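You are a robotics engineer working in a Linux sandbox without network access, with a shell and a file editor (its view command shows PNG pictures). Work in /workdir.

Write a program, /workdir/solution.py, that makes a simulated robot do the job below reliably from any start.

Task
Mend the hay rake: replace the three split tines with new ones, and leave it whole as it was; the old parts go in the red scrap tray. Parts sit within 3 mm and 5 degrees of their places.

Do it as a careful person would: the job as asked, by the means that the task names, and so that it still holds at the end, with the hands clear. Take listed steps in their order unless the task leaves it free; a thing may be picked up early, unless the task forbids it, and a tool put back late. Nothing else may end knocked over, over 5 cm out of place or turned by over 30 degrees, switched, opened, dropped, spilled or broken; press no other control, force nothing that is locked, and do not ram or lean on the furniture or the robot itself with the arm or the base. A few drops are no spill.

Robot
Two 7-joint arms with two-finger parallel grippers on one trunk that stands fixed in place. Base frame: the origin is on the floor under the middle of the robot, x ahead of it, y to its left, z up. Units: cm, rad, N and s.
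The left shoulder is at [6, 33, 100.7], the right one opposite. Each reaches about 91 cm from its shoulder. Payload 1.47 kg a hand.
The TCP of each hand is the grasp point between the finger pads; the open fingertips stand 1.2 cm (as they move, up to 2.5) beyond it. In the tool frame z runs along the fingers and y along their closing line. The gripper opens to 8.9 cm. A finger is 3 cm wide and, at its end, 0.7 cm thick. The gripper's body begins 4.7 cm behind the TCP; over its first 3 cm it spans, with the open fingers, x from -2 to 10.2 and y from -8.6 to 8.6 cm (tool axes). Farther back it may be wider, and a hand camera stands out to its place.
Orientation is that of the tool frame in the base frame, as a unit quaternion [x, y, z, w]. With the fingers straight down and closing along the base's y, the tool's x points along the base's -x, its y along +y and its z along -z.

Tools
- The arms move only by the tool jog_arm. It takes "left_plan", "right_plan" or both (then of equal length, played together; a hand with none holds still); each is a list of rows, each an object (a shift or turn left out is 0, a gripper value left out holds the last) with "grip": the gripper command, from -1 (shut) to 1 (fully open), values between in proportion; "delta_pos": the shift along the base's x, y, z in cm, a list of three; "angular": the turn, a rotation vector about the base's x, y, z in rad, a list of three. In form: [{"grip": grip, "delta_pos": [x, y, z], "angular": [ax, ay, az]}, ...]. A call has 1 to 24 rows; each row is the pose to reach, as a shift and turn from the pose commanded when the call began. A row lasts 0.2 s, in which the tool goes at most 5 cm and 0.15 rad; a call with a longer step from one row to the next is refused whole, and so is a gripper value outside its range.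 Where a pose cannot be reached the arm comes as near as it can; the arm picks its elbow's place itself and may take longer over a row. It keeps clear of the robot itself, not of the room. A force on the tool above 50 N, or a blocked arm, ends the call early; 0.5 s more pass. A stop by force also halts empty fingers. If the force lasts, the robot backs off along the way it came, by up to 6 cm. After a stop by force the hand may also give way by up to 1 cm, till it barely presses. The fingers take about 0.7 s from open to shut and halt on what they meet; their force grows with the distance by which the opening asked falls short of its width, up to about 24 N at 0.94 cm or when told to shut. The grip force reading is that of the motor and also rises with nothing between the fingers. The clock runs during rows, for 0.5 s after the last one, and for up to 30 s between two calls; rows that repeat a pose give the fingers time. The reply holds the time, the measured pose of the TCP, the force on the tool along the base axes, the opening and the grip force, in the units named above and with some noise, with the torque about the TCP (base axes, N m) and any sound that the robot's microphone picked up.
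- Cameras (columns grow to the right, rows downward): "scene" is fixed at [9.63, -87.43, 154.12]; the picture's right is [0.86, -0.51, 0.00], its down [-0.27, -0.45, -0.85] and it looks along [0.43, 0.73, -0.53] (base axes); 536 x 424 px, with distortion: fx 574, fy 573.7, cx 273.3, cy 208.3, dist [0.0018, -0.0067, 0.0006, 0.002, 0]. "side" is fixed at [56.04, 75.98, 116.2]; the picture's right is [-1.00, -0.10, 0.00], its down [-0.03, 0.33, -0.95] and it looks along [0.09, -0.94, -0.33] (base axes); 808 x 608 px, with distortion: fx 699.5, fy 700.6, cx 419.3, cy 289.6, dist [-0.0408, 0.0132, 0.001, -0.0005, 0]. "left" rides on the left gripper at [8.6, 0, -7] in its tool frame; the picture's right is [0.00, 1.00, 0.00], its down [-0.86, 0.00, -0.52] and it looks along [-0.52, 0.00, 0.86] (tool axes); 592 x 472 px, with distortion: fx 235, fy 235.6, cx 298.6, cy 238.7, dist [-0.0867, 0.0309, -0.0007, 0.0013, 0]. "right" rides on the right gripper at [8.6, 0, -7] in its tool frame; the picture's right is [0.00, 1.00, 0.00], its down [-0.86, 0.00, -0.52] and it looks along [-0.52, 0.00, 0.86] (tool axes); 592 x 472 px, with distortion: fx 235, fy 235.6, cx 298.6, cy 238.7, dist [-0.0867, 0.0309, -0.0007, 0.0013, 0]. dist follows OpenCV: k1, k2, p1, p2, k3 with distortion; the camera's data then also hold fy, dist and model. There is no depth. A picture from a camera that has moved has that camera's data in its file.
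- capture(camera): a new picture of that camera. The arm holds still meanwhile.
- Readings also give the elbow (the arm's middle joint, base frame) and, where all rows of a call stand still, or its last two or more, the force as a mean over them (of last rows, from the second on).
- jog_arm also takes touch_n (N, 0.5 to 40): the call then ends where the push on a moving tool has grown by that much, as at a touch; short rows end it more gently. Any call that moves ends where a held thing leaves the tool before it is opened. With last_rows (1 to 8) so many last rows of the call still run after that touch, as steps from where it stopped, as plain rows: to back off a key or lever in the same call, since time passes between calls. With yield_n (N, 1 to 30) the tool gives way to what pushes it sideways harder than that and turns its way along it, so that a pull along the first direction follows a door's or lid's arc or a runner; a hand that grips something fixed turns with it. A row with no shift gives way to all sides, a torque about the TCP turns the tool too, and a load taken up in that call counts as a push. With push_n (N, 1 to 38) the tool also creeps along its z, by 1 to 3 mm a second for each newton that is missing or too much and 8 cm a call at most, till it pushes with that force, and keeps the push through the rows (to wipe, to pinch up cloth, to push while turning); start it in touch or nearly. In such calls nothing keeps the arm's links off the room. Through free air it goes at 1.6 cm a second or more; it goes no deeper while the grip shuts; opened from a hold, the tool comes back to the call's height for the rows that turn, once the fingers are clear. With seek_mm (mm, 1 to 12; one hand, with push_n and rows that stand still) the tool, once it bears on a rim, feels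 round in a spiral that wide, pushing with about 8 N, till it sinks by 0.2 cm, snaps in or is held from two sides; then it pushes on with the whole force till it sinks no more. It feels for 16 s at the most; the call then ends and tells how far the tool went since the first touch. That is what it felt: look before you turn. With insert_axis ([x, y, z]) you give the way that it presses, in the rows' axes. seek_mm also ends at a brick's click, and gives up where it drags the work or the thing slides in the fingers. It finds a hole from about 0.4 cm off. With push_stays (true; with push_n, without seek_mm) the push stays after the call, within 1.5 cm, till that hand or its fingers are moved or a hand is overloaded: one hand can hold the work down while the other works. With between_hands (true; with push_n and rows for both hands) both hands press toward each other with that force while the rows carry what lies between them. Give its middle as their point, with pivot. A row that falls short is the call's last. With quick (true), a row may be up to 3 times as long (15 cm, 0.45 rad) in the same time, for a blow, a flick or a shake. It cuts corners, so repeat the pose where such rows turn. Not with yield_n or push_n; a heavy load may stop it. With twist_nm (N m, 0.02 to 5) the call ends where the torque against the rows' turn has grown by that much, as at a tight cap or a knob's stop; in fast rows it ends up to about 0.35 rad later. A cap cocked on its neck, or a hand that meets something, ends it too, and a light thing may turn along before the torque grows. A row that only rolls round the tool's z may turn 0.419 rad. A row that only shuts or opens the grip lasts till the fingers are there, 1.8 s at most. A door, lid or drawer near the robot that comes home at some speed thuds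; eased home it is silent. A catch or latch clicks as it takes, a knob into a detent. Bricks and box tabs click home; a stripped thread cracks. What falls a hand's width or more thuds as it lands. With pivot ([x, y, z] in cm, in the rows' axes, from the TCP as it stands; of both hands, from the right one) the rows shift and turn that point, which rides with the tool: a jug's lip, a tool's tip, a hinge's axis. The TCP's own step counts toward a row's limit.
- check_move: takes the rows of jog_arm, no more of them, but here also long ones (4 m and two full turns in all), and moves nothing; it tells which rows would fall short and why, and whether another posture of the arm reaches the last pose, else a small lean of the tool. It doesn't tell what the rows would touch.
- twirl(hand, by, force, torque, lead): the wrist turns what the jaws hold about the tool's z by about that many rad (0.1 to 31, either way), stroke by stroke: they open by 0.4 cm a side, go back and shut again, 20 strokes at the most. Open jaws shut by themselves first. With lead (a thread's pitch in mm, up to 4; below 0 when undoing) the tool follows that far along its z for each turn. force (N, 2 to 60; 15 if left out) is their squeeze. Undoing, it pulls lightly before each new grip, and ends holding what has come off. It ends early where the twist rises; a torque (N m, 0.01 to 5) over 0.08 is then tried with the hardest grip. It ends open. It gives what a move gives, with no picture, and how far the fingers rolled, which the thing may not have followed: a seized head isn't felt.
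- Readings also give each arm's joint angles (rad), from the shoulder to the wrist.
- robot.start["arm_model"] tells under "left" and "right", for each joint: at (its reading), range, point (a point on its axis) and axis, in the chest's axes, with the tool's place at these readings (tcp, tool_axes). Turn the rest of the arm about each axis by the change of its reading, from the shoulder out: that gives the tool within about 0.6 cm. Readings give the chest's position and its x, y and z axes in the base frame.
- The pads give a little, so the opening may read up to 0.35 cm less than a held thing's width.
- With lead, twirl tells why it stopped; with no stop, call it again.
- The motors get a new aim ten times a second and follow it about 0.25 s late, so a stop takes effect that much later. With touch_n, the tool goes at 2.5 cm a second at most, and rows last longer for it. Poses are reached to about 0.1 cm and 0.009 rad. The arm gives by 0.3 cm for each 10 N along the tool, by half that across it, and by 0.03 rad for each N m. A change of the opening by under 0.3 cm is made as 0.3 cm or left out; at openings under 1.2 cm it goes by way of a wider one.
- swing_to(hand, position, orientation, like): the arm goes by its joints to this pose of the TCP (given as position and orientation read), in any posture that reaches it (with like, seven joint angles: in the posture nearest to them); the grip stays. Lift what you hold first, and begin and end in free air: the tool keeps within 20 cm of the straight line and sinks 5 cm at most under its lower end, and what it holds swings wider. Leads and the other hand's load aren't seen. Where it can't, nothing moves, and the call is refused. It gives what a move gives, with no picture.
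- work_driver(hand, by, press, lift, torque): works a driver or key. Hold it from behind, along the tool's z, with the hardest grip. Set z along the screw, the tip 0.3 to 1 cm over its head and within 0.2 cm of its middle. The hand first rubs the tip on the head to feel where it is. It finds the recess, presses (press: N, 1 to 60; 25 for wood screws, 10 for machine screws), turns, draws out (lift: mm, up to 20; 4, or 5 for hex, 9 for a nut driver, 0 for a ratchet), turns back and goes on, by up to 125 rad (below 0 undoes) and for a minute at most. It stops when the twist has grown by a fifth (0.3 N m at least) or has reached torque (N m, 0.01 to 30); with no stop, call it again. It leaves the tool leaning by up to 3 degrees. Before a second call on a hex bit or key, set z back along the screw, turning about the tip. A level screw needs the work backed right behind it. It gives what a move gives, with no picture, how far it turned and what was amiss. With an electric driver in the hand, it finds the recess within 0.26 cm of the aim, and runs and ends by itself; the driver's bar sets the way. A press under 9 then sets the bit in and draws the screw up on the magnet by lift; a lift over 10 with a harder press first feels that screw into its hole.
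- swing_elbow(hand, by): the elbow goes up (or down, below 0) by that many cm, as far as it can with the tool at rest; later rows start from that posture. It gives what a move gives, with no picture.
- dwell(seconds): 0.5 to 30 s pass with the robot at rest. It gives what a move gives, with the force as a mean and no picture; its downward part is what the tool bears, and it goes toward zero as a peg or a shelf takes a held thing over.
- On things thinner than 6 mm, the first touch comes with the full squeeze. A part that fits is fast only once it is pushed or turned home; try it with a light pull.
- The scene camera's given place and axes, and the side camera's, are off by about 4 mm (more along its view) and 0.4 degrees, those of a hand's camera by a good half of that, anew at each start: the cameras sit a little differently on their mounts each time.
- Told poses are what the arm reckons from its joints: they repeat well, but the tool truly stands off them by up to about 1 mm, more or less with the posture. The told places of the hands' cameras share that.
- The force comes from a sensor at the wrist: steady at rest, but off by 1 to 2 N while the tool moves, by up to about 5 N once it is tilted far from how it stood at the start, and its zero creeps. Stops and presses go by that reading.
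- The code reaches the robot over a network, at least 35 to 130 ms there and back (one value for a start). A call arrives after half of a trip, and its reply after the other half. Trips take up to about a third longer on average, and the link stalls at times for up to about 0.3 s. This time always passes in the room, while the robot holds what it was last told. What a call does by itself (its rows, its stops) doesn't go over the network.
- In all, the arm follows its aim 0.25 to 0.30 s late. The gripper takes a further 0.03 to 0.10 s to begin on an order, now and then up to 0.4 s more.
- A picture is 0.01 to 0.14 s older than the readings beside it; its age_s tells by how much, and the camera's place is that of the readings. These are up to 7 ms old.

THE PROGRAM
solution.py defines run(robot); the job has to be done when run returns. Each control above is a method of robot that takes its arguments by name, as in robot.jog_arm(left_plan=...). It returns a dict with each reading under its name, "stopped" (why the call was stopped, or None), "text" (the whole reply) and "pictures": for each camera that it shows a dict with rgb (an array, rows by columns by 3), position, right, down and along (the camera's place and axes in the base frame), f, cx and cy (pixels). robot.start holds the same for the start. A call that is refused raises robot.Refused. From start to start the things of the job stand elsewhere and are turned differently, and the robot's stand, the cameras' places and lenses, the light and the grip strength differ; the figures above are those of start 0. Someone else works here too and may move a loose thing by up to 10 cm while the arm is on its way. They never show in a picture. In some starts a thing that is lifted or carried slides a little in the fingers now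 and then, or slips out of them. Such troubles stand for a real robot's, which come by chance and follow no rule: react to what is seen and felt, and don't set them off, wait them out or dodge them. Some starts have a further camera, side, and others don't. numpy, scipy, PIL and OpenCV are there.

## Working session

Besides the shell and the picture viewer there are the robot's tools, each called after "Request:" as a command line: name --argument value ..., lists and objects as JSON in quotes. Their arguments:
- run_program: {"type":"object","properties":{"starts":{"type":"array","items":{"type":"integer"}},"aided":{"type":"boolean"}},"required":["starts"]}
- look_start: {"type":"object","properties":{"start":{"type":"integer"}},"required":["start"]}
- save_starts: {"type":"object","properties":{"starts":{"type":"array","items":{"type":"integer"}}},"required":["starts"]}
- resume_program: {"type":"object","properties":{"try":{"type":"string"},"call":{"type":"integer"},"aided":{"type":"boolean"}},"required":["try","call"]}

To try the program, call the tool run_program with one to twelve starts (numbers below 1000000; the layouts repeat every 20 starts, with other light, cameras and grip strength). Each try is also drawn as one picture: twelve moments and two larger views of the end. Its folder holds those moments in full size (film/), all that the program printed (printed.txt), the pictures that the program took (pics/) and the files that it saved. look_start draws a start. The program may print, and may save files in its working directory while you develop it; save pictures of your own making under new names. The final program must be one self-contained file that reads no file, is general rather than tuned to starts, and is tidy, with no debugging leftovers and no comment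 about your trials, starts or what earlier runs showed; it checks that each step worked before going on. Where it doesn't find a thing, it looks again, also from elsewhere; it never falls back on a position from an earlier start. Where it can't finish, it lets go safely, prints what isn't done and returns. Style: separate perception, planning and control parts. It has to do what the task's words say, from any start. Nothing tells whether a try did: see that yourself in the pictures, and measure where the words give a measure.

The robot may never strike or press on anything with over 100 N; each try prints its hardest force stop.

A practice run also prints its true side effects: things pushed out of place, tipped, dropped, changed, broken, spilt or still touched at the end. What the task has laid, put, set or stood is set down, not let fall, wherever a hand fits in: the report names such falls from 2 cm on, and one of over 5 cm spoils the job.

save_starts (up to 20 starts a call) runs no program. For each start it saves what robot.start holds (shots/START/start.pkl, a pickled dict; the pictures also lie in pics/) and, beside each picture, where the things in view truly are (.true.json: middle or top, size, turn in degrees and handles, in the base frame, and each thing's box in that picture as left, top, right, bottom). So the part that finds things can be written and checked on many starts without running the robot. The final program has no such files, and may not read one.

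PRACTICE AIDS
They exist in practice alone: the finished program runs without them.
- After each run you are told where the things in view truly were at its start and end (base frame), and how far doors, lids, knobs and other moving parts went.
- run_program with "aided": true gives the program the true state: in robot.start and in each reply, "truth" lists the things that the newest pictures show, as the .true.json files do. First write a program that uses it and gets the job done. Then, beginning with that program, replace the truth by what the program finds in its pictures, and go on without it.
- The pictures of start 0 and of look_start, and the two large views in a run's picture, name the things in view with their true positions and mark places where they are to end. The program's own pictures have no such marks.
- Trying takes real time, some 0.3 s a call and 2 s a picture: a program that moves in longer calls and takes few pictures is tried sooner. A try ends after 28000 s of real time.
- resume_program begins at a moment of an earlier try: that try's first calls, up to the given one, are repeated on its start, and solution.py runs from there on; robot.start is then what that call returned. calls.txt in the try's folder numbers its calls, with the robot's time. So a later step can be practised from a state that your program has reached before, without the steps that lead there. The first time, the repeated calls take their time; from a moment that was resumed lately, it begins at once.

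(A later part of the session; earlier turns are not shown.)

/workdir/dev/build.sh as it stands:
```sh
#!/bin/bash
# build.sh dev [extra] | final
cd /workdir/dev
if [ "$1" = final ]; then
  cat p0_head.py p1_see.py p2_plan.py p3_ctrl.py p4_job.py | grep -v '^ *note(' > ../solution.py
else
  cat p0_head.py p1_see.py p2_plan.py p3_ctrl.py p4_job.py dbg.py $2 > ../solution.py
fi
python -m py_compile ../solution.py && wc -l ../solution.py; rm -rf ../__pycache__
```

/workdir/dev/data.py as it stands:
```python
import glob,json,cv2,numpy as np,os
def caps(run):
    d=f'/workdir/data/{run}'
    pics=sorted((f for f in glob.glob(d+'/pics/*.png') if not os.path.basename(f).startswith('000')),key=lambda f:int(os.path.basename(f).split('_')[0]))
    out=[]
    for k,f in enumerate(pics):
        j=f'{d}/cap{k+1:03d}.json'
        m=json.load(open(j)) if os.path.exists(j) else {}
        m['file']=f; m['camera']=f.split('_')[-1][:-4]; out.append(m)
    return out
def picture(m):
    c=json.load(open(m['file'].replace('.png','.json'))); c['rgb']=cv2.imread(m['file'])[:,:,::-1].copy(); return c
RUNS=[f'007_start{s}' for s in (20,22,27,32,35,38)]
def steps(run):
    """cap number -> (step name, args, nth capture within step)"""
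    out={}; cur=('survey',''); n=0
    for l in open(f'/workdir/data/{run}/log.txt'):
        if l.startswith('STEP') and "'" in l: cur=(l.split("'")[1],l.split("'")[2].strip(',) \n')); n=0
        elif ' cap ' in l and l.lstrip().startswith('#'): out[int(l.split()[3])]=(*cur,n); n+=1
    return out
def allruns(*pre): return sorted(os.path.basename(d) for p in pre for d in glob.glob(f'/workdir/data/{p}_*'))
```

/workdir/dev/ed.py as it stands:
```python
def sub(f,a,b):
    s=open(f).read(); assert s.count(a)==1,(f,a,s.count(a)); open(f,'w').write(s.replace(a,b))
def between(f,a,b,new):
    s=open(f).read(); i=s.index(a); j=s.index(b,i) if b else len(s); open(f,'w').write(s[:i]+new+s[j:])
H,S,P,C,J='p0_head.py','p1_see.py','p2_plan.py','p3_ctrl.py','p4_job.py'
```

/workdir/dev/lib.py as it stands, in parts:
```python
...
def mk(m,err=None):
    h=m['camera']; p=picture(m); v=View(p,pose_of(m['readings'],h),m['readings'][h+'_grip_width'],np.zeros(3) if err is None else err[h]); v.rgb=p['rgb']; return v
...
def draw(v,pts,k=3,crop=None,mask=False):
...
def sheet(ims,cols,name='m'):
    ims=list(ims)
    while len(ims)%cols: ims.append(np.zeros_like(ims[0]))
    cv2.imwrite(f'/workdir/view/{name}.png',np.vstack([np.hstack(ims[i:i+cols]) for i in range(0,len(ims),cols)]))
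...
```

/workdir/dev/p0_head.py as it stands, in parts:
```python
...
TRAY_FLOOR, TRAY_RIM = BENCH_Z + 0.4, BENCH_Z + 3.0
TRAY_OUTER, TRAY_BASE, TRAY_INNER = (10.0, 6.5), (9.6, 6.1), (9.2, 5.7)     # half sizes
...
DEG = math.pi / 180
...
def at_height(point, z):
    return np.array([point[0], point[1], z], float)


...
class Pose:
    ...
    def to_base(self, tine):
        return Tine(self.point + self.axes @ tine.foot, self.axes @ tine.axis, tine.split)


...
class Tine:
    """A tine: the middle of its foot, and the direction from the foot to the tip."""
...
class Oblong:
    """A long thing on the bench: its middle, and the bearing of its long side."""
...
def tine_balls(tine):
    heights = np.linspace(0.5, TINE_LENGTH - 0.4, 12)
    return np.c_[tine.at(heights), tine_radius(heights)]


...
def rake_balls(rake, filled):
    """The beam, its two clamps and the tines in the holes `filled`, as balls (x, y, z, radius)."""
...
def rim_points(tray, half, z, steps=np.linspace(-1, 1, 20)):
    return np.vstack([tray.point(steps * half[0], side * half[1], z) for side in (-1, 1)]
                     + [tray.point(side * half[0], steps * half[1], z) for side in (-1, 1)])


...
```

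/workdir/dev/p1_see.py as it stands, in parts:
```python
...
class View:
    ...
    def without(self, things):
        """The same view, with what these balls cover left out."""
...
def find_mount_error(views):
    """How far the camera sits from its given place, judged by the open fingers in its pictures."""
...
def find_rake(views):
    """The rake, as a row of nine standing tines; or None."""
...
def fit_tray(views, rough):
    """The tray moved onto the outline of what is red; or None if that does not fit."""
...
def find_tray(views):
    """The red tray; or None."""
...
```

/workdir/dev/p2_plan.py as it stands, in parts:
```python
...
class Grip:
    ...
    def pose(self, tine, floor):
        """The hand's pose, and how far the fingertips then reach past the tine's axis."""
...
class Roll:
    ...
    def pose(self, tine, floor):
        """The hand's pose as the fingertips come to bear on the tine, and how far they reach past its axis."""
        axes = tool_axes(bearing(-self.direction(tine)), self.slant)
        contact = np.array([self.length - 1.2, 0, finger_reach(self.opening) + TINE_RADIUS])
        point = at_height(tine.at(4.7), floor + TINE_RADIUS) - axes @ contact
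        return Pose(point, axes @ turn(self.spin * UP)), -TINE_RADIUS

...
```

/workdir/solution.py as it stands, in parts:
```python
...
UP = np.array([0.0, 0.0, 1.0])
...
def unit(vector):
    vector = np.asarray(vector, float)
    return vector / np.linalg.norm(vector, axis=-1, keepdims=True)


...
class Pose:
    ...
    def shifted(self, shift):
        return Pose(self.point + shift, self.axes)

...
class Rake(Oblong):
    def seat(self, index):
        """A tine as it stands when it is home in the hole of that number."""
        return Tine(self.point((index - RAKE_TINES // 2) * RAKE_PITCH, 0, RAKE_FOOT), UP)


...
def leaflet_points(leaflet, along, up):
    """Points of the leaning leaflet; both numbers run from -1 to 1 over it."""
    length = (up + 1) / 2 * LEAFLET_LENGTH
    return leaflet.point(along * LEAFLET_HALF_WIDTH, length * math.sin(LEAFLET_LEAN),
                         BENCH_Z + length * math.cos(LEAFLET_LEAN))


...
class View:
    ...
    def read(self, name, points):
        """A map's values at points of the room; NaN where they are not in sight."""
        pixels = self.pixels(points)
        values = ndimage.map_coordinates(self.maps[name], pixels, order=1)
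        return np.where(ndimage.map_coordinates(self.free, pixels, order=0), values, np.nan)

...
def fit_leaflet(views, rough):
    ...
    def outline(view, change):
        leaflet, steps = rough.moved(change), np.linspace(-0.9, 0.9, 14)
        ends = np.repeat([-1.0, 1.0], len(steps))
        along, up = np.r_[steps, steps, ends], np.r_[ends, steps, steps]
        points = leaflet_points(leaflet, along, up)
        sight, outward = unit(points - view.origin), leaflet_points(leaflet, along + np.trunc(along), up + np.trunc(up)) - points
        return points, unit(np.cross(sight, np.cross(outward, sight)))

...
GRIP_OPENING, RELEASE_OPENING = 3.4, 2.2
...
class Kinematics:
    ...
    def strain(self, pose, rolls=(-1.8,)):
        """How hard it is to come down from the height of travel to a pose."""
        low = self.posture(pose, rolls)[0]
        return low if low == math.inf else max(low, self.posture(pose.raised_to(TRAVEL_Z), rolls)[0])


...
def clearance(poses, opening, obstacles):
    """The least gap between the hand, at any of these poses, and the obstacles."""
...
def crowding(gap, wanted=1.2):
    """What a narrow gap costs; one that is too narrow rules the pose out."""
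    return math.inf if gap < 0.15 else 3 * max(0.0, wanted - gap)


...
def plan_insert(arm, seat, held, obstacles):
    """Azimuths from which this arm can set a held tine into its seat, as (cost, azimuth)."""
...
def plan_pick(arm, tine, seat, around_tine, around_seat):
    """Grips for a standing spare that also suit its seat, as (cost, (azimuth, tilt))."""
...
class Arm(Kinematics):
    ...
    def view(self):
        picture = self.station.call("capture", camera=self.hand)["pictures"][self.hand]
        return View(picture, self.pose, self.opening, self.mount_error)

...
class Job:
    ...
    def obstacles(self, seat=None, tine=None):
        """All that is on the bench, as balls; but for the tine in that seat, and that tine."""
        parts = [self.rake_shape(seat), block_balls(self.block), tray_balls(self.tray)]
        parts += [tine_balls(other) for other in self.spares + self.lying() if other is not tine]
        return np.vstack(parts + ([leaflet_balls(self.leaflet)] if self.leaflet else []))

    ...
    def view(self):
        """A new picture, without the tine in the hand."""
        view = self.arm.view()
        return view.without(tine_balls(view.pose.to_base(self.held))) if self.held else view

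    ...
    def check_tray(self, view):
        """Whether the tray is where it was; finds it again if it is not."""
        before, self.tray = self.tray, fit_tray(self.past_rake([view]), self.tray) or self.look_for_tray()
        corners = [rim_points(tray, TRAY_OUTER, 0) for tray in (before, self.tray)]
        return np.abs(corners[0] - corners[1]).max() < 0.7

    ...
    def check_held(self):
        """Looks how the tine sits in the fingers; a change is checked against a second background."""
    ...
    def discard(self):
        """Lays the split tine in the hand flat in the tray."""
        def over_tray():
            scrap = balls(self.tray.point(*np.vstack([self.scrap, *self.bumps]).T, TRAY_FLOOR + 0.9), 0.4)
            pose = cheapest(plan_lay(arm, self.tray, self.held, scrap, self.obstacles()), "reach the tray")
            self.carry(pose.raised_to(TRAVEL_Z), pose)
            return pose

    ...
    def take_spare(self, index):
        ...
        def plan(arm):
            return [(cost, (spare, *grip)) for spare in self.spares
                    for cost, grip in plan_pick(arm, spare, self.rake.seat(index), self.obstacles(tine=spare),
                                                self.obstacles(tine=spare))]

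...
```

```bash
cd /workdir/dev && export OMP_NUM_THREADS=1 OPENBLAS_NUM_THREADS=1 && cat > t42.py <<'E'
from lib import *
C=caps('016_start122'); VERB[0]=True
err={'left':find_mount_error([mk(C[0])]),'right':find_mount_error([mk(C[3])])}
V=[mk(C[k],err) for k in (1,2,4,5)]; rake=find_rake(V); R=[v.without(rake_balls(rake,range(9))) for v in V]
tray=find_tray(R); print(tray); print([t for t in C[17]['truth'] if 'tray' in t['name']])
ims=[]
for k in (17,19,20,23):
    v=mk(C[k-1],err).without(rake_balls(rake,range(9))); t=fit_tray([v],tray); print(k,t)
    ims.append(draw(v,[rim_points(t,TRAY_OUTER,TRAY_RIM)],k=2,crop=(at_height(t.middle,75),700,600),mask=True))
sheet(ims,2)
E
python t42.py
```

```text
    rake 0.75 0.9 Rake(middle=array([49.94,  9.34,  0.  ]), angle=np.float64(1.6584789198741006))
    tray 0.9 [-0.83  0.36  0.08]
Oblong(middle=array([ 63.67, -19.64,   0.  ]), angle=np.float64(1.6557777264727358))
[{'name': 'red scrap tray', 'top': [64.1, -19.5, 74.4], 'size': [18.4, 11.4], 'yaw': -85.0}, {'name': 'red scrap tray', 'centre': [64.1, -19.5, 75.5], 'size': [20.0, 13.0, 3.0], 'yaw': -85.0, 'tilt': 0, 'foot_top_z': [74.0, 77.0]}]
    tray 0.62 [0.42 0.33 0.  ]
17 Oblong(middle=array([ 64.09, -19.31,   0.  ]), angle=np.float64(1.6588682763265221))
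    tray 0.48 [0.41 0.41 0.01]
19 NoneTraceback (most recent call last):
  File "/workdir/dev/t42.py", line 9, in <module>
    ims.append(draw(v,[rim_points(t,TRAY_OUTER,TRAY_RIM)],k=2,crop=(at_height(t.middle,75),700,600),mask=True))
                       ~~~~~~~~~~^^^^^^^^^^^^^^^^^^^^^^^
  File "<string>", line 229, in rim_points
AttributeError: 'NoneType' object has no attribute 'point'
```

View /workdir/view/m.png

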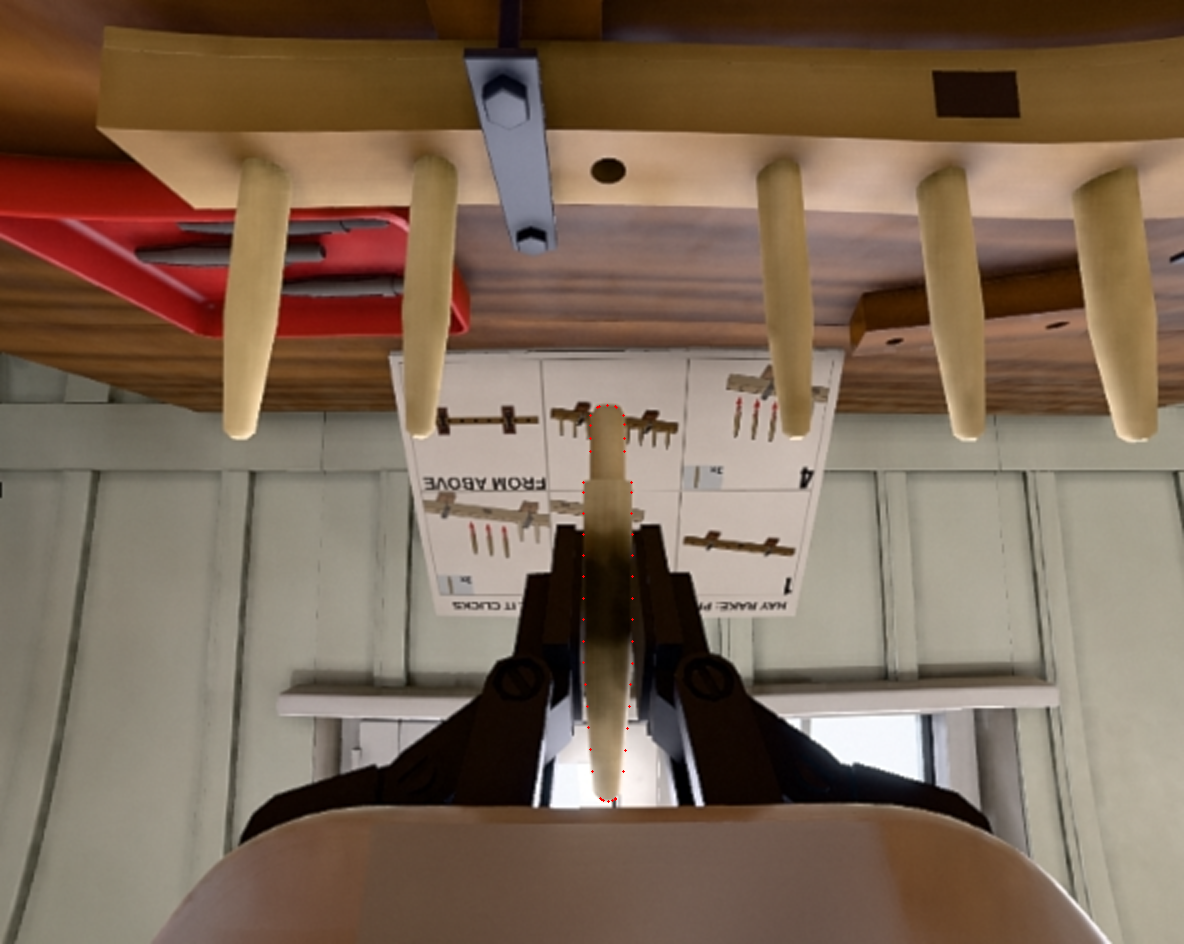

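```bash
cd /workdir/dev && export OMP_NUM_THREADS=1 OPENBLAS_NUM_THREADS=1 && cat > t42.py <<'E'
from lib import *
C=caps('016_start122'); VERB[0]=True
err={'left':find_mount_error([mk(C[0])]),'right':find_mount_error([mk(C[3])])}
V=[mk(C[k],err) for k in (1,2,4,5)]; rake=find_rake(V); R=[v.without(rake_balls(rake,range(9))) for v in V]
tray=Oblong(np.array([64.1,-19.5,0]),95*DEG)
ims=[]
held=Tine(np.array([-5.7,0,1.45]),np.array([1.,0,0]),True)
for k in (17,19,20,23):
    v=mk(C[k-1],err); v=v.without(rake_balls(rake,range(9))).without(tine_balls(v.pose.to_base(held))); t=fit_tray([v],tray) or tray; print(k,t)
    ims.append(draw(v,[rim_points(t,TRAY_OUTER,TRAY_RIM),rim_points(tray,TRAY_OUTER,TRAY_RIM)][::-1],k=3,crop=(at_height(t.middle,75),800,600),mask=True))
sheet(ims,2)
E
python t42.py
```

```text
    rake 0.75 0.9 Rake(middle=array([49.94,  9.34,  0.  ]), angle=np.float64(1.6584789198741006))
    tray 0.7 [-0.02  0.19 -0.  ]
17 Oblong(middle=array([ 64.08, -19.31,   0.  ]), angle=np.float64(1.6568295166723177))
    tray 0.65 [-0.14  0.27 -0.01]
19 Oblong(middle=array([ 63.96, -19.23,   0.  ]), angle=np.float64(1.6499771556902763))
    tray 0.88 [0.04 0.15 0.  ]
20 Oblong(middle=array([ 64.14, -19.35,   0.  ]), angle=np.float64(1.6607717971142315))
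    tray 0.58 [-0.21  0.34 -0.03]
23 Oblong(middle=array([ 63.89, -19.16,   0.  ]), angle=np.float64(1.6286705587219736))
```

View /workdir/view/m.png

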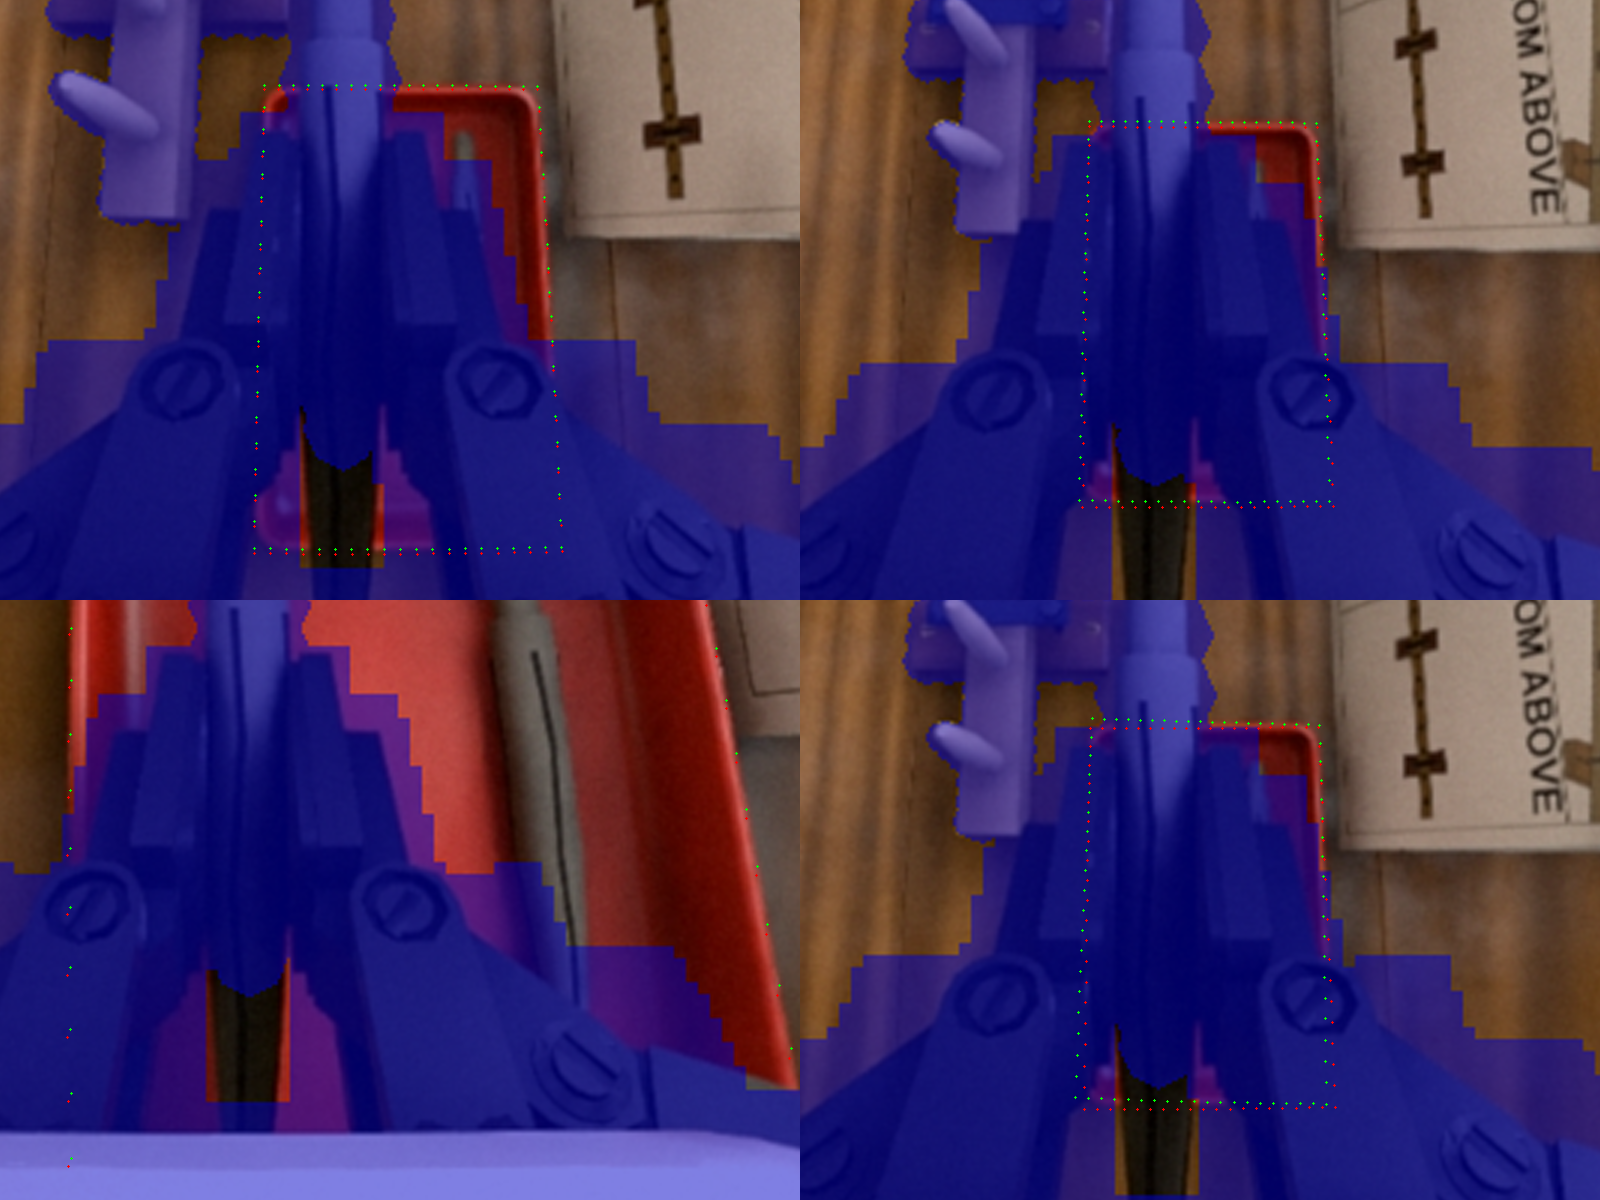

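```bash
cd /workdir/dev && grep -c "tray has been moved" ../runs/01[2-6]*/printed.txt | grep -v ":0"; cat p2_plan.py
```

```text
../runs/016_start122/printed.txt:2

# ------------------------------------------------------------------------------------ planning

TRAVEL_Z = 99.0          # at this height a hand and the tine in it pass over the rake
GRIP_OPENING, RELEASE_OPENING = 3.4, 2.2
ANY_ROLL = (-1.8, 1.8)   # wrist rolls from which every posture is found
PULL_TILT = 45 * DEG     # pulled at this slant, a tine can be laid down flat at the opposite one
UPRIGHT_SLANTS = (45 * DEG, 52 * DEG)                       # grips that can stand a lying tine up
OTHER_SLANTS = tuple(np.r_[-135:-44:15, 60:136:15] * DEG)


def tool_axes(azimuth, tilt):
    """Fingers pointing down, swung by `tilt` toward `azimuth`; the camera is behind them."""
    return turn(azimuth * UP) @ turn([0, -tilt, 0]) @ np.diag([-1.0, 1.0, -1.0])


class Kinematics:
    """One arm's joints, from the robot's own description of them."""

    def __init__(self, start, hand):
        model, chest = start["arm_model"][hand], np.array(start["chest position"])
        self.hand = hand
        self.zero, self.limits = np.array(model["at"]), np.array(model["range"])
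        self.points, self.axes = np.array(model["point"]) + chest, unit(model["axis"])
        self.tool = Pose(np.array(model["tcp"]) + chest,
                         Rotation.from_matrix(np.array(model["tool_axes"]).T).as_matrix())
        self.shoulder = self.points[0]
        self.dead_ends = []         # poses that the robot itself has been in the way of

    def forward(self, angles):
        """The tool's pose, and each joint's place and axis, at these joint angles."""
        turns = turn(self.axes * (angles - self.zero)[:, None])
        rotation, shift, points, axes = np.eye(3), np.zeros(3), [], []
        for point, axis, own in zip(self.points, self.axes, turns):
            points.append(rotation @ point + shift)
            axes.append(rotation @ axis)
            shift = shift + rotation @ (point - own @ point)
            rotation = rotation @ own
        pose = Pose(rotation @ self.tool.point + shift, rotation @ self.tool.axes)
        return pose, np.array(points), np.array(axes)

    def solve(self, pose, roll):
        """Joint angles for a pose, elbow up, starting from this roll of the wrist; or None."""
        swing = bearing(pose.point - self.shoulder) * self.axes[0][2]
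        angles = np.array([swing, 0.5, 0.0, 1.8, 0.0, 1.0, roll])
        for step in range(50):
            now, points, axes = self.forward(angles)
            error = np.r_[pose.point - now.point, 30 * turn_between(now.axes, pose.axes)]
            if step > 8 and np.linalg.norm(error) < 0.1:
                return angles
            jacobian = np.vstack([np.cross(axes, now.point - points).T, 30 * axes.T])
            wish = np.zeros(7)
            wish[2] = -0.3 * angles[2] * (step < 12)
            change = wish + jacobian.T @ np.linalg.solve(jacobian @ jacobian.T + np.eye(6),
                                                         error - jacobian @ wish)
            change *= min(1.0, 0.4 / (np.abs(change).max() + 1e-9))
            angles = np.clip(angles + change, self.limits[:, 0] + 0.1, self.limits[:, 1] - 0.1)
        return None

    def posture(self, pose, rolls=(-1.8,)):
        """The easiest posture for a pose, as (strain, joint angles); no angles if out of reach."""
        best = (math.inf, None)
        for roll in rolls:
            angles = self.solve(pose, roll)
            if angles is None:
                continue
            _, points, _ = self.forward(angles)
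            upper, fore = unit(points[3] - points[1]), unit(points[5] - points[3])
            bend = math.acos(np.clip(upper @ fore, -1, 1))
            room = np.minimum(angles - self.limits[:, 0], self.limits[:, 1] - angles).min()
            strain = (6 * max(0, 0.9 - bend) + 6 * max(0, 0.45 - room)
                      + 4 * max(0, 0.5 - angles[5]) + 0.5 * abs(angles[2])
                      + 0.6 * (roll > 0) + 3 * (angles[6] * roll < -2))
            if bend > 0.35 and strain < best[0]:
                best = (strain, angles)
        return best[0] + 5 * sum(pose.is_near(other, 6, 25 * DEG) for other in self.dead_ends), best[1]

    def strain(self, pose, rolls=(-1.8,)):
        """How hard it is to come down from the height of travel to a pose."""
        low = self.posture(pose, rolls)[0]
        return low if low == math.inf else max(low, self.posture(pose.raised_to(TRAVEL_Z), rolls)[0])


def within(obstacles, point, reach):
    return obstacles[np.linalg.norm(obstacles[:, :2] - point[:2], axis=1) < reach]


def clearance(poses, opening, obstacles):
    """The least gap between the hand, at any of these poses, and the obstacles."""
    boxes, least = hand_boxes(opening), math.inf
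    for pose in poses:
        local = ((obstacles[:, :3] - pose.point) @ pose.axes)[:, None]
        outside = np.maximum(np.maximum(boxes[:, 0] - local, local - boxes[:, 1]), 0)
        least = min(least, (np.linalg.norm(outside, axis=2).min(1) - obstacles[:, 3]).min(initial=least))
        rise = boxes[boxes[:, 1, 2] < -2.5] * pose.axes[2]       # the fingers may touch the bench
        least = min(least, pose.point[2] + rise.min(1).sum(1).min() - BENCH_Z)
    return least


def crowding(gap, wanted=1.2):
    """What a narrow gap costs; one that is too narrow rules the pose out."""
    return math.inf if gap < 0.15 else 3 * max(0.0, wanted - gap)


def cheapest(options, what):
    """The thing of the cheapest (cost, thing) pair."""
    cost, thing = min(options, key=lambda pair: pair[0], default=(math.inf, None))
    note("plan", what, cost)
    if cost == math.inf:
        raise Trouble(f"there is no way to {what}")
    return thing


def slant_of(held):
    """The tilt of the tool at which a held tine stands upright."""
    return math.atan2(-held.axis[0], -held.axis[2])


def pull_pose(seat, azimuth):
    """The slanted grip round the straight part of a tine that stands in the rake."""
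    return Pose(at_height(seat.foot, BEAM_TOP + 4.3) - 1.1 * heading(azimuth),
                tool_axes(azimuth, PULL_TILT))


def plan_pull(arm, rake, index, obstacles):
    """Azimuths from which this arm can pull a tine, as (cost, azimuth)."""
    options = []
    for offset in np.arange(-36, 37, 12) * DEG:
        azimuth = bearing(rake.across) + offset
        pose = pull_pose(rake.seat(index), azimuth)
        cost = crowding(clearance([pose, pose.backed(2), pose.shifted(3 * UP)], GRIP_OPENING, obstacles))
        if cost < math.inf:
            cost += abs(offset) + arm.strain(pose)
        options.append((cost, azimuth))
    return options


def flat_pose(held, middle, azimuth, lean=0.0):
    """The pose with a held tine level over a point of a floor, and the fingertips on that floor.

    `lean` is the hand's roll round the tine.
    """
    tilt = slant_of(held) - math.copysign(math.pi / 2, slant_of(held))
    axes = turn(lean * heading(azimuth)) @ tool_axes(azimuth, tilt)
    drop = max(np.abs(axes[2]) @ (1.5, TINE_RADIUS + 0.7, finger_reach(2 * TINE_RADIUS)),
               TINE_RADIUS - (axes @ held.middle)[2])
    return Pose(at_height(middle - axes @ held.middle, middle[2] + drop), axes)


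def tray_places(tray, held, azimuth, lean, scrap, obstacles):
    """Poses of one attitude that lay a held tine flat in the tray, as (cost, pose), the best first.

    A tine goes clear of the scrap and as far into a corner as it can, to leave room for the next.
    """
    places = []
    for along, across in itertools.product((-2.5, 0, 2.5), np.linspace(-3.2, 3.2, 17)):
        pose = flat_pose(held, tray.point(along, across, TRAY_FLOOR), azimuth, lean)
        tine = pose.to_base(held)
        line = tine.at(np.linspace(0, TINE_LENGTH, 12))
        if (np.abs(tray.local(line)) < np.subtract(TRAY_INNER, 1.1)).all():
            gap = clearance([pose.shifted(rise * UP) for rise in (0, 3, 7)], RELEASE_OPENING, obstacles)
            beside = np.linalg.norm(line[:, None, :2] - scrap[:, :2], axis=2).min(initial=1.2)
            places.append((crowding(gap, 0.4) + 4 * max(0.0, 0.6 - clearance([pose], 2 * TINE_RADIUS, scrap))
                           + 1.5 * (1.2 - beside) + 0.3 * (3.2 - abs(across))
                           + 0.05 * (2.5 + along * tray.along @ tine.axis), pose))
    return sorted(places, key=lambda pair: pair[0])


def plan_lay(arm, tray, held, scrap, obstacles):
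    """Poses that lay a held tine flat in the tray, as (cost, pose)."""
    options = []
    obstacles = within(obstacles, tray.middle, 35)
    obstacles[obstacles[:, 2] > TRAY_RIM, 3] += 0.8         # only the tray's own walls may come close
    for skew, lean, side in itertools.product(np.array([0, -10, 10, -20, 20, -35, 35, -50, 50]) * DEG,
                                              np.array([0, -10, 10, -20, 20]) * DEG, (0, math.pi)):
        azimuth, awkward = tray.angle + side + skew, 4 * abs(skew) + 2 * abs(lean)
        if (all(cost > awkward for cost, _ in options)
                and arm.strain(flat_pose(held, tray.point(0, 0, TRAY_FLOOR), azimuth, lean), ANY_ROLL) < math.inf):
            options += [(cost + awkward + arm.strain(pose, ANY_ROLL), pose)
                        for cost, pose in tray_places(tray, held, azimuth, lean, scrap, obstacles)[:5]]
    return options


def pick_pose(tine, azimuth, tilt):
    """The grip from above round the straight part of a standing spare tine."""
    axes = tool_axes(azimuth, tilt)
    return Pose(tine.at(6.6) - axes[:, 2] * (1.0 - 0.9 * math.sin(tilt)), axes)


def upright_pose(held, foot, azimuth):
    """The pose that stands a held tine upright with its foot at that point."""
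    axes = tool_axes(azimuth, slant_of(held))
    return Pose(foot - axes @ held.foot, axes)


def plan_insert(arm, seat, held, obstacles):
    """Azimuths from which this arm can set a held tine into its seat, as (cost, azimuth)."""
    options = []
    outward = bearing(seat.foot - arm.shoulder)
    for offset in np.arange(-10, 111, 10) * DEG:
        azimuth = outward + OUTWARD[arm.hand] * offset
        pose = upright_pose(held, seat.foot, azimuth)
        cost = crowding(clearance([pose, pose.shifted(2 * UP)], RELEASE_OPENING + 0.6, obstacles))
        if cost < math.inf:
            cost += 0.5 * abs(offset - 40 * DEG) + arm.strain(pose)
        options.append((cost, azimuth))
    return options


def plan_pick(arm, tine, seat, around_tine, around_seat):
    """Grips for a standing spare that also suit its seat, as (cost, (azimuth, tilt))."""
    options = []
    outward = bearing(tine.foot - arm.shoulder)
    for tilt in np.array([0, 12, 24, 36]) * DEG:
        held = pick_pose(tine, 0, tilt).to_tool(tine)
        later = min(cost for cost, _ in plan_insert(arm, seat, held, around_seat))
        for offset in np.arange(20, 111, 10) * DEG:
            azimuth = outward + OUTWARD[arm.hand] * offset
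            pose = pick_pose(tine, azimuth, tilt)
            cost = later + crowding(clearance([pose, pose.shifted(2 * UP), pose.shifted(5 * UP)],
                                              GRIP_OPENING, around_tine))
            if cost < math.inf:
                cost += (3 * tilt + 0.5 * abs(offset - 40 * DEG)
                         + arm.strain(pose))
            options.append((cost, (azimuth, tilt)))
        if min(cost for cost, _ in options) < 1.0:
            break
    return options


def plan_press(arm, seat):
    """Poses with the shut fingertips on a seated tine's tip, as (cost, pose).

    A loaded arm gives away from its shoulder, so the fingers' broad side is laid that way.
    """
    options = []
    for offset in np.array([28, 45]) * DEG:
        azimuth = bearing(seat.foot - arm.shoulder) + OUTWARD[arm.hand] * offset
        pose = Pose(seat.at(TINE_LENGTH + finger_reach(0)), tool_axes(azimuth, 0))
        options.append((2 * offset + max(arm.posture(pose)[0], arm.posture(pose.shifted(6 * UP))[0]), pose))
    return options


@dataclass
class Grip:
    """A way to take a loose tine."""
    slant: float        # the angle from the tine to the fingers
    lean: float         # the hand's roll round the tine
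    height: float       # where the fingers meet it, from its foot
    opening: float
    skew: float = 0.0   # how far the closing fingers swing a lying tine round

    def swung(self, tine):
        return tine.moved(tine.at(self.height), self.skew * UP)

    def pose(self, tine, floor):
        """The hand's pose, and how far the fingertips then reach past the tine's axis."""
        tine = self.swung(tine)
        under = turn(self.lean * tine.axis) @ unit(tine.axis * tine.axis[2] - UP)
        ahead = math.copysign(1, self.slant) * under
        axes = np.array([ahead, np.cross(tine.axis, ahead), tine.axis]).T @ tool_axes(0, self.slant)
        corner = np.array([1.5 * np.clip(4 * under @ axes[:, 0], -1, 1), 0, finger_reach(2 * TINE_RADIUS)])
        point = tine.at(self.height) - axes @ corner
        lowest = point[2] + corner[2] * axes[2, 2] - np.abs(axes[2, :2]) @ (1.5, self.opening / 2 + 0.7)
        depth = min(1.4, (lowest - floor - 0.12) / max(-under[2], 0.05))
        return Pose(point + depth * under, axes), depth


@dataclass
class Roll:
    """A way to roll a lying tine under the fingertips, away from what leaves no room to grip it."""
    side: float         # 1 or -1: to its left or right
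    slant: float        # how far the hand leans that way
    length: float       # how far the tine goes; the hand goes twice as far
    spin: float = 0.0   # the hand's turn round its own axis, which spares the wrist
    opening: float = 1.5

    def direction(self, tine):
        return self.side * unit(np.cross(UP, tine.axis))

    def pose(self, tine, floor):
        """The hand's pose as the fingertips come to bear on the tine, and how far they reach past its axis."""
        axes = tool_axes(bearing(-self.direction(tine)), self.slant)
        contact = np.array([self.length - 1.2, 0, finger_reach(self.opening) + TINE_RADIUS])
        point = at_height(tine.at(4.7), floor + TINE_RADIUS) - axes @ contact
        return Pose(point, axes @ turn(self.spin * UP)), -TINE_RADIUS

    def stroke(self, tine):
        return self.length * ((1 + math.cos(self.slant)) * self.direction(tine) - math.sin(self.slant) * UP)


def descent_cost(way, tine, floor, obstacles):
    pose = way.pose(tine, floor)[0]
    return crowding(clearance([pose.shifted(rise * UP) for rise in (0, 2, 5, 9)], way.opening, obstacles), 0.8)


def room_round(tine, obstacles):
    """The least gap between a tine's axis and the obstacles, as seen from above."""
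    gaps = np.linalg.norm(tine_balls(tine)[:, None, :2] - obstacles[:, :2], axis=2) - obstacles[:, 3]
    return gaps.min(initial=math.inf)


def plan_gather(arm, tine, floor, slants, obstacles):
    """Grips for a loose tine at these slants, as (cost, grip)."""
    options = []
    attitudes = [(lean, 0) for lean in (0, -11, 11, -25, 25, -55, 55, -90, 90)]
    attitudes += [(0, skew) for skew in (-20, 20, -35, 35, -50, 50) if tine.level]
    for slant, (lean, skew) in itertools.product(slants, np.array(attitudes) * DEG):
        strain = None
        for height, opening in itertools.product((0.6, 3.2, 4.8, 5.8, 6.8, 8.3, 9.5), (3.0, 2.2)):
            grip = Grip(slant, lean, height, opening + 3 * math.tan(abs(skew)), skew)
            pose, depth = grip.pose(tine, floor)
            if depth < 0.2 or (slant in UPRIGHT_SLANTS and (depth < 0.5 or not 5 < height < 7)):
                continue
            if skew and (abs(math.cos(slant)) < 0.45 or not 4 < height < 6      # it jams between steep pads
                         or room_round(grip.swung(tine), obstacles) < 1):
                continue
            cost = descent_cost(grip, tine, floor, obstacles)
            if cost < math.inf:
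                strain = arm.strain(pose, ANY_ROLL) if strain is None else strain
                cost += 2 * abs(lean) + 4 * abs(skew) + abs(math.cos(slant)) + 4 * max(0, 0.55 - depth)
                options.append((cost + strain + 0.1 * (height - 5.5) ** 2 + 0.5 * (3 - opening), grip))
    return options


def plan_roll(arm, tine, floor, obstacles):
    """Ways to roll a lying tine toward the side that has more room, as (cost, roll)."""
    def room(side):
        line = tine_balls(tine)[:, None, :2] + 3 * Roll(side, 0, 0).direction(tine)[:2]
        return np.linalg.norm(line - obstacles[:, :2], axis=2).min(1).mean()

    options, side = [], max((-1, 1), key=room)
    for slant, length, spin in itertools.product((0, 10, 18, 25), (2.3, 1.8, 1.3, 0.8, 0.4), (0, -20, 20)):
        roll = Roll(side, slant * DEG, length, spin * DEG)
        cost = descent_cost(roll, tine, floor, obstacles) if tine.level else math.inf
        pose = roll.pose(tine, floor)[0]
        cost += crowding(clearance([pose.shifted(roll.stroke(tine))], roll.opening, obstacles), 0.8)
        if cost < math.inf:
            awkward = 2 * (roll.slant + abs(roll.spin)) + 2.3 - length
            options.append((cost / 3 + awkward + arm.strain(pose, ANY_ROLL), roll))
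    return options


def way_from_under(rake, tine):
    """The level shift that brings a lying tine out from under the beam."""
    points = tine.at(np.linspace(0, TINE_LENGTH, 12))
    along, across = rake.local(points).T
    side = math.copysign(1, across.mean())
    low = (points[:, 2] < BENCH_Z + 2) & (np.abs(along) < BEAM_HALF[0] + 1)
    return side * np.max(BEAM_HALF[1] + 1 - side * across[low], initial=0) * rake.across


def plan_turn_over(arm, rake, held, obstacles):
    """Poses that lay a held tine on the open bench, where it can be gripped anew to stand it up."""
    options = []
    for along, across, angle in itertools.product((0, -7, 7, -21, 21), (10, -12), np.arange(0, 360, 30) * DEG):
        pose = flat_pose(held, rake.point(along, across, BENCH_Z), rake.angle + angle)
        tine = pose.to_base(held)
        tine = Tine(at_height(tine.foot, BENCH_Z + TINE_RADIUS), tine.axis)
        again, _ = Grip(UPRIGHT_SLANTS[0], 0, 5.8, 3.0).pose(tine, BENCH_Z)
        room = np.linalg.norm(tine_balls(tine)[:, None, :3] - obstacles[:, :3], axis=2).min()
        gap = min(room - 2, clearance([pose, again], GRIP_OPENING + 2, obstacles))
        if gap > 0.5:
            options.append((crowding(gap, 2) + 0.02 * abs(along) + arm.strain(pose, ANY_ROLL)
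                            + arm.strain(again, ANY_ROLL), pose))
    return options


def survey_pose(hand, y, azimuth):
    """A pose high over the bench's near edge, looking across it; y and azimuth count outward."""
    side = OUTWARD[hand]
    return Pose(np.array([41.0, side * y, 107.0]), tool_axes(side * azimuth, 28 * DEG))


def rest_pose(hand):
    side = OUTWARD[hand]
    return Pose(np.array([38.0, side * 44.0, 108.0]), tool_axes(side * 55 * DEG, 0))


def plan_looks(arm, target, obstacles):
    """Four poses that take the camera round over a point of the bench, as (cost, poses)."""
    outward, options = bearing(target - arm.shoulder), []
    for tilt in np.array([0, -12, 12, 24, 36, 48]) * DEG:
        axes = tool_axes(outward, tilt)
        point = target + axes[:, 2] * (TRAVEL_Z - target[2]) / axes[2, 2]
        poses = [Pose(point, axes @ turn(-OUTWARD[arm.hand] * roll * DEG * UP)) for roll in (30, 120, 210, 300)]
        options.append((4 * abs(tilt) + crowding(clearance(poses, FULL_OPENING, obstacles) - 3)
                        + max(arm.posture(pose, ANY_ROLL)[0] for pose in poses) / 2, poses))
    return options
```

```bash
cd /workdir/dev && PYTHONPATH=. python - <<'E'
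from ed import *
sub(J,'''        over_tray()
        self.check_held()
        self.check_tray(self.view())
''','''        over_tray()
        self.check_tray(self.view())
        self.check_held()
''')
E
./build.sh final; cat > lint.py <<'E'
import ast,re,collections
src=open('/workdir/solution.py').read(); T=ast.parse(src)
for i,l in enumerate(src.splitlines(),1):
    if len(l)>120: print('long',i,len(l),l.strip()[:60])
    if l!=l.rstrip(): print('trail',i)
words=collections.Counter(re.findall(r'[A-Za-z_]\w*',src))
for n in ast.walk(T):
    if isinstance(n,(ast.FunctionDef,ast.ClassDef)) and words[n.name]<2: print('unused def',n.name)
    if isinstance(n,ast.FunctionDef):
        st={x.id for x in ast.walk(n) if isinstance(x,ast.Name) and isinstance(x.ctx,ast.Store)}|{a.arg for a in n.args.args}
        ld={x.id for x in ast.walk(n) if isinstance(x,ast.Name) and isinstance(x.ctx,ast.Load)}
        if st-ld-{'_','self'}: print('unused in',n.name,st-ld-{'_','self'})
        if n.end_lineno-n.lineno>34: print('long fn',n.name,n.end_lineno-n.lineno)
ld=collections.Counter(x.id for x in ast.walk(T) if isinstance(x,ast.Name) and isinstance(x.ctx,ast.Load))
import builtins
defined={x.id for x in ast.walk(T) if isinstance(x,ast.Name) and isinstance(x.ctx,ast.Store)}|{x.arg for x in ast.walk(T) if isinstance(x,ast.arg)}|{x.name for x in ast.walk(T) if isinstance(x,(ast.FunctionDef,ast.ClassDef,ast.ExceptHandler))}
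for n in T.body:
    if isinstance(n,ast.Assign):
        for x in ast.walk(n):
            if isinstance(x,ast.Name) and isinstance(x.ctx,ast.Store) and not ld[x.id]: print('unused const',x.id)
    if isinstance(n,(ast.Import,ast.ImportFrom)):
        for a in n.names:
            defined.add(a.asname or a.name)
            if not ld[a.asname or a.name]: print('unused import',a.name)
print('undefined',set(ld)-defined-set(dir(builtins)))
E
python lint.py; grep -n -i "start \|trial\|debug\|todo\|run 0\|seen in\|truth" ../solution.py | head -20
```

```text
1821 ../solution.py
long 573 129 sight, outward = unit(points - view.origin), leaflet_points(
long fn gather 35
undefined set()
1189:            start = path[-1]
```

```bash
cd /workdir/dev && PYTHONPATH=. python - <<'E'
from ed import *
sub(S,'''        sight, outward = unit(points - view.origin), leaflet_points(leaflet, along + np.trunc(along), up + np.trunc(up)) - points
''','''        outward = leaflet_points(leaflet, along + np.trunc(along), up + np.trunc(up)) - points
        sight = unit(points - view.origin)
''')
sub(P,'''                cost += (3 * tilt + 0.5 * abs(offset - 40 * DEG)
                         + arm.strain(pose))
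''','''                cost += 3 * tilt + 0.5 * abs(offset - 40 * DEG) + arm.strain(pose)
''')
sub(P,'''def plan_pick(arm, tine, seat, around_tine, around_seat):''','''def plan_pick(arm, tine, seat, obstacles):''')
sub(P,'''plan_insert(arm, seat, held, around_seat))''','''plan_insert(arm, seat, held, obstacles))''')
sub(P,'''            cost = later + crowding(clearance([pose, pose.shifted(2 * UP), pose.shifted(5 * UP)],
                                              GRIP_OPENING, around_tine))
''','''            way_up = [pose.shifted(rise * UP) for rise in (0, 2, 5)]
            cost = later + crowding(clearance(way_up, GRIP_OPENING, obstacles))
''')
sub(J,'''plan_pick(arm, spare, self.rake.seat(index), self.obstacles(tine=spare),
                                                self.obstacles(tine=spare))]''','''plan_pick(arm, spare, self.rake.seat(index), self.obstacles(tine=spare))]''')
E
./build.sh final; python lint.py; grep -n -B3 -A2 "^# -----" ../solution.py | head -60
```

```text
1820 ../solution.py
long fn gather 35
undefined set()
15-from scipy import ndimage
16-from scipy.spatial.transform import Rotation
17-
18:# ------------------------------------------------------------------ the parts and the workplace
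19-
20-BENCH_Z = 74.0
--
247-    return balls(leaflet_points(leaflet, along, up), radius)
248-
249-
250:# ---------------------------------------------------------------------------------- perception
251-
252-# The outline of a finger as its own hand's camera sees it, in the frame of the tool and with y
--
712-            break
713-    return found
714-
715:# ------------------------------------------------------------------------------------ planning
716-
717-TRAVEL_Z = 99.0          # at this height a hand and the tine in it pass over the rake
--
1100-    return options
1101-
1102-
1103:# ------------------------------------------------------------------------------------- control
1104-
1105-MAX_ROWS, ROW_TURN = 24, 0.12
--
1264-        return Pose(at_height(self.shoulder + distance * unit(offset), TRAVEL_Z + 9), pose.axes)
1265-
1266-
1267:# ------------------------------------------------------------------------------------- the job
1268-
1269-SURVEYS = (((26, 22), (11, 0)), ((38, 45), (0, -15)))      # pairs of (y, azimuth in degrees)
```

```bash
cd /workdir/dev && echo >> p1_see.py && ./build.sh final && python lint.py && sed -n 710,718p ../solution.py; cp ../solution.py /workdir/dev/final_a.py; rm -rf ../runs/01[0-5]_*; df -h /workdir | tail -1
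```

```text
1821 ../solution.py
long fn gather 35
undefined set()
                best, found = score, tine
        if best > 0.72:
            break
    return found


# ------------------------------------------------------------------------------------ planning

TRAVEL_Z = 99.0          # at this height a hand and the tine in it pass over the rake
/dev/vda        252G  7.3G   74G   9% /
```

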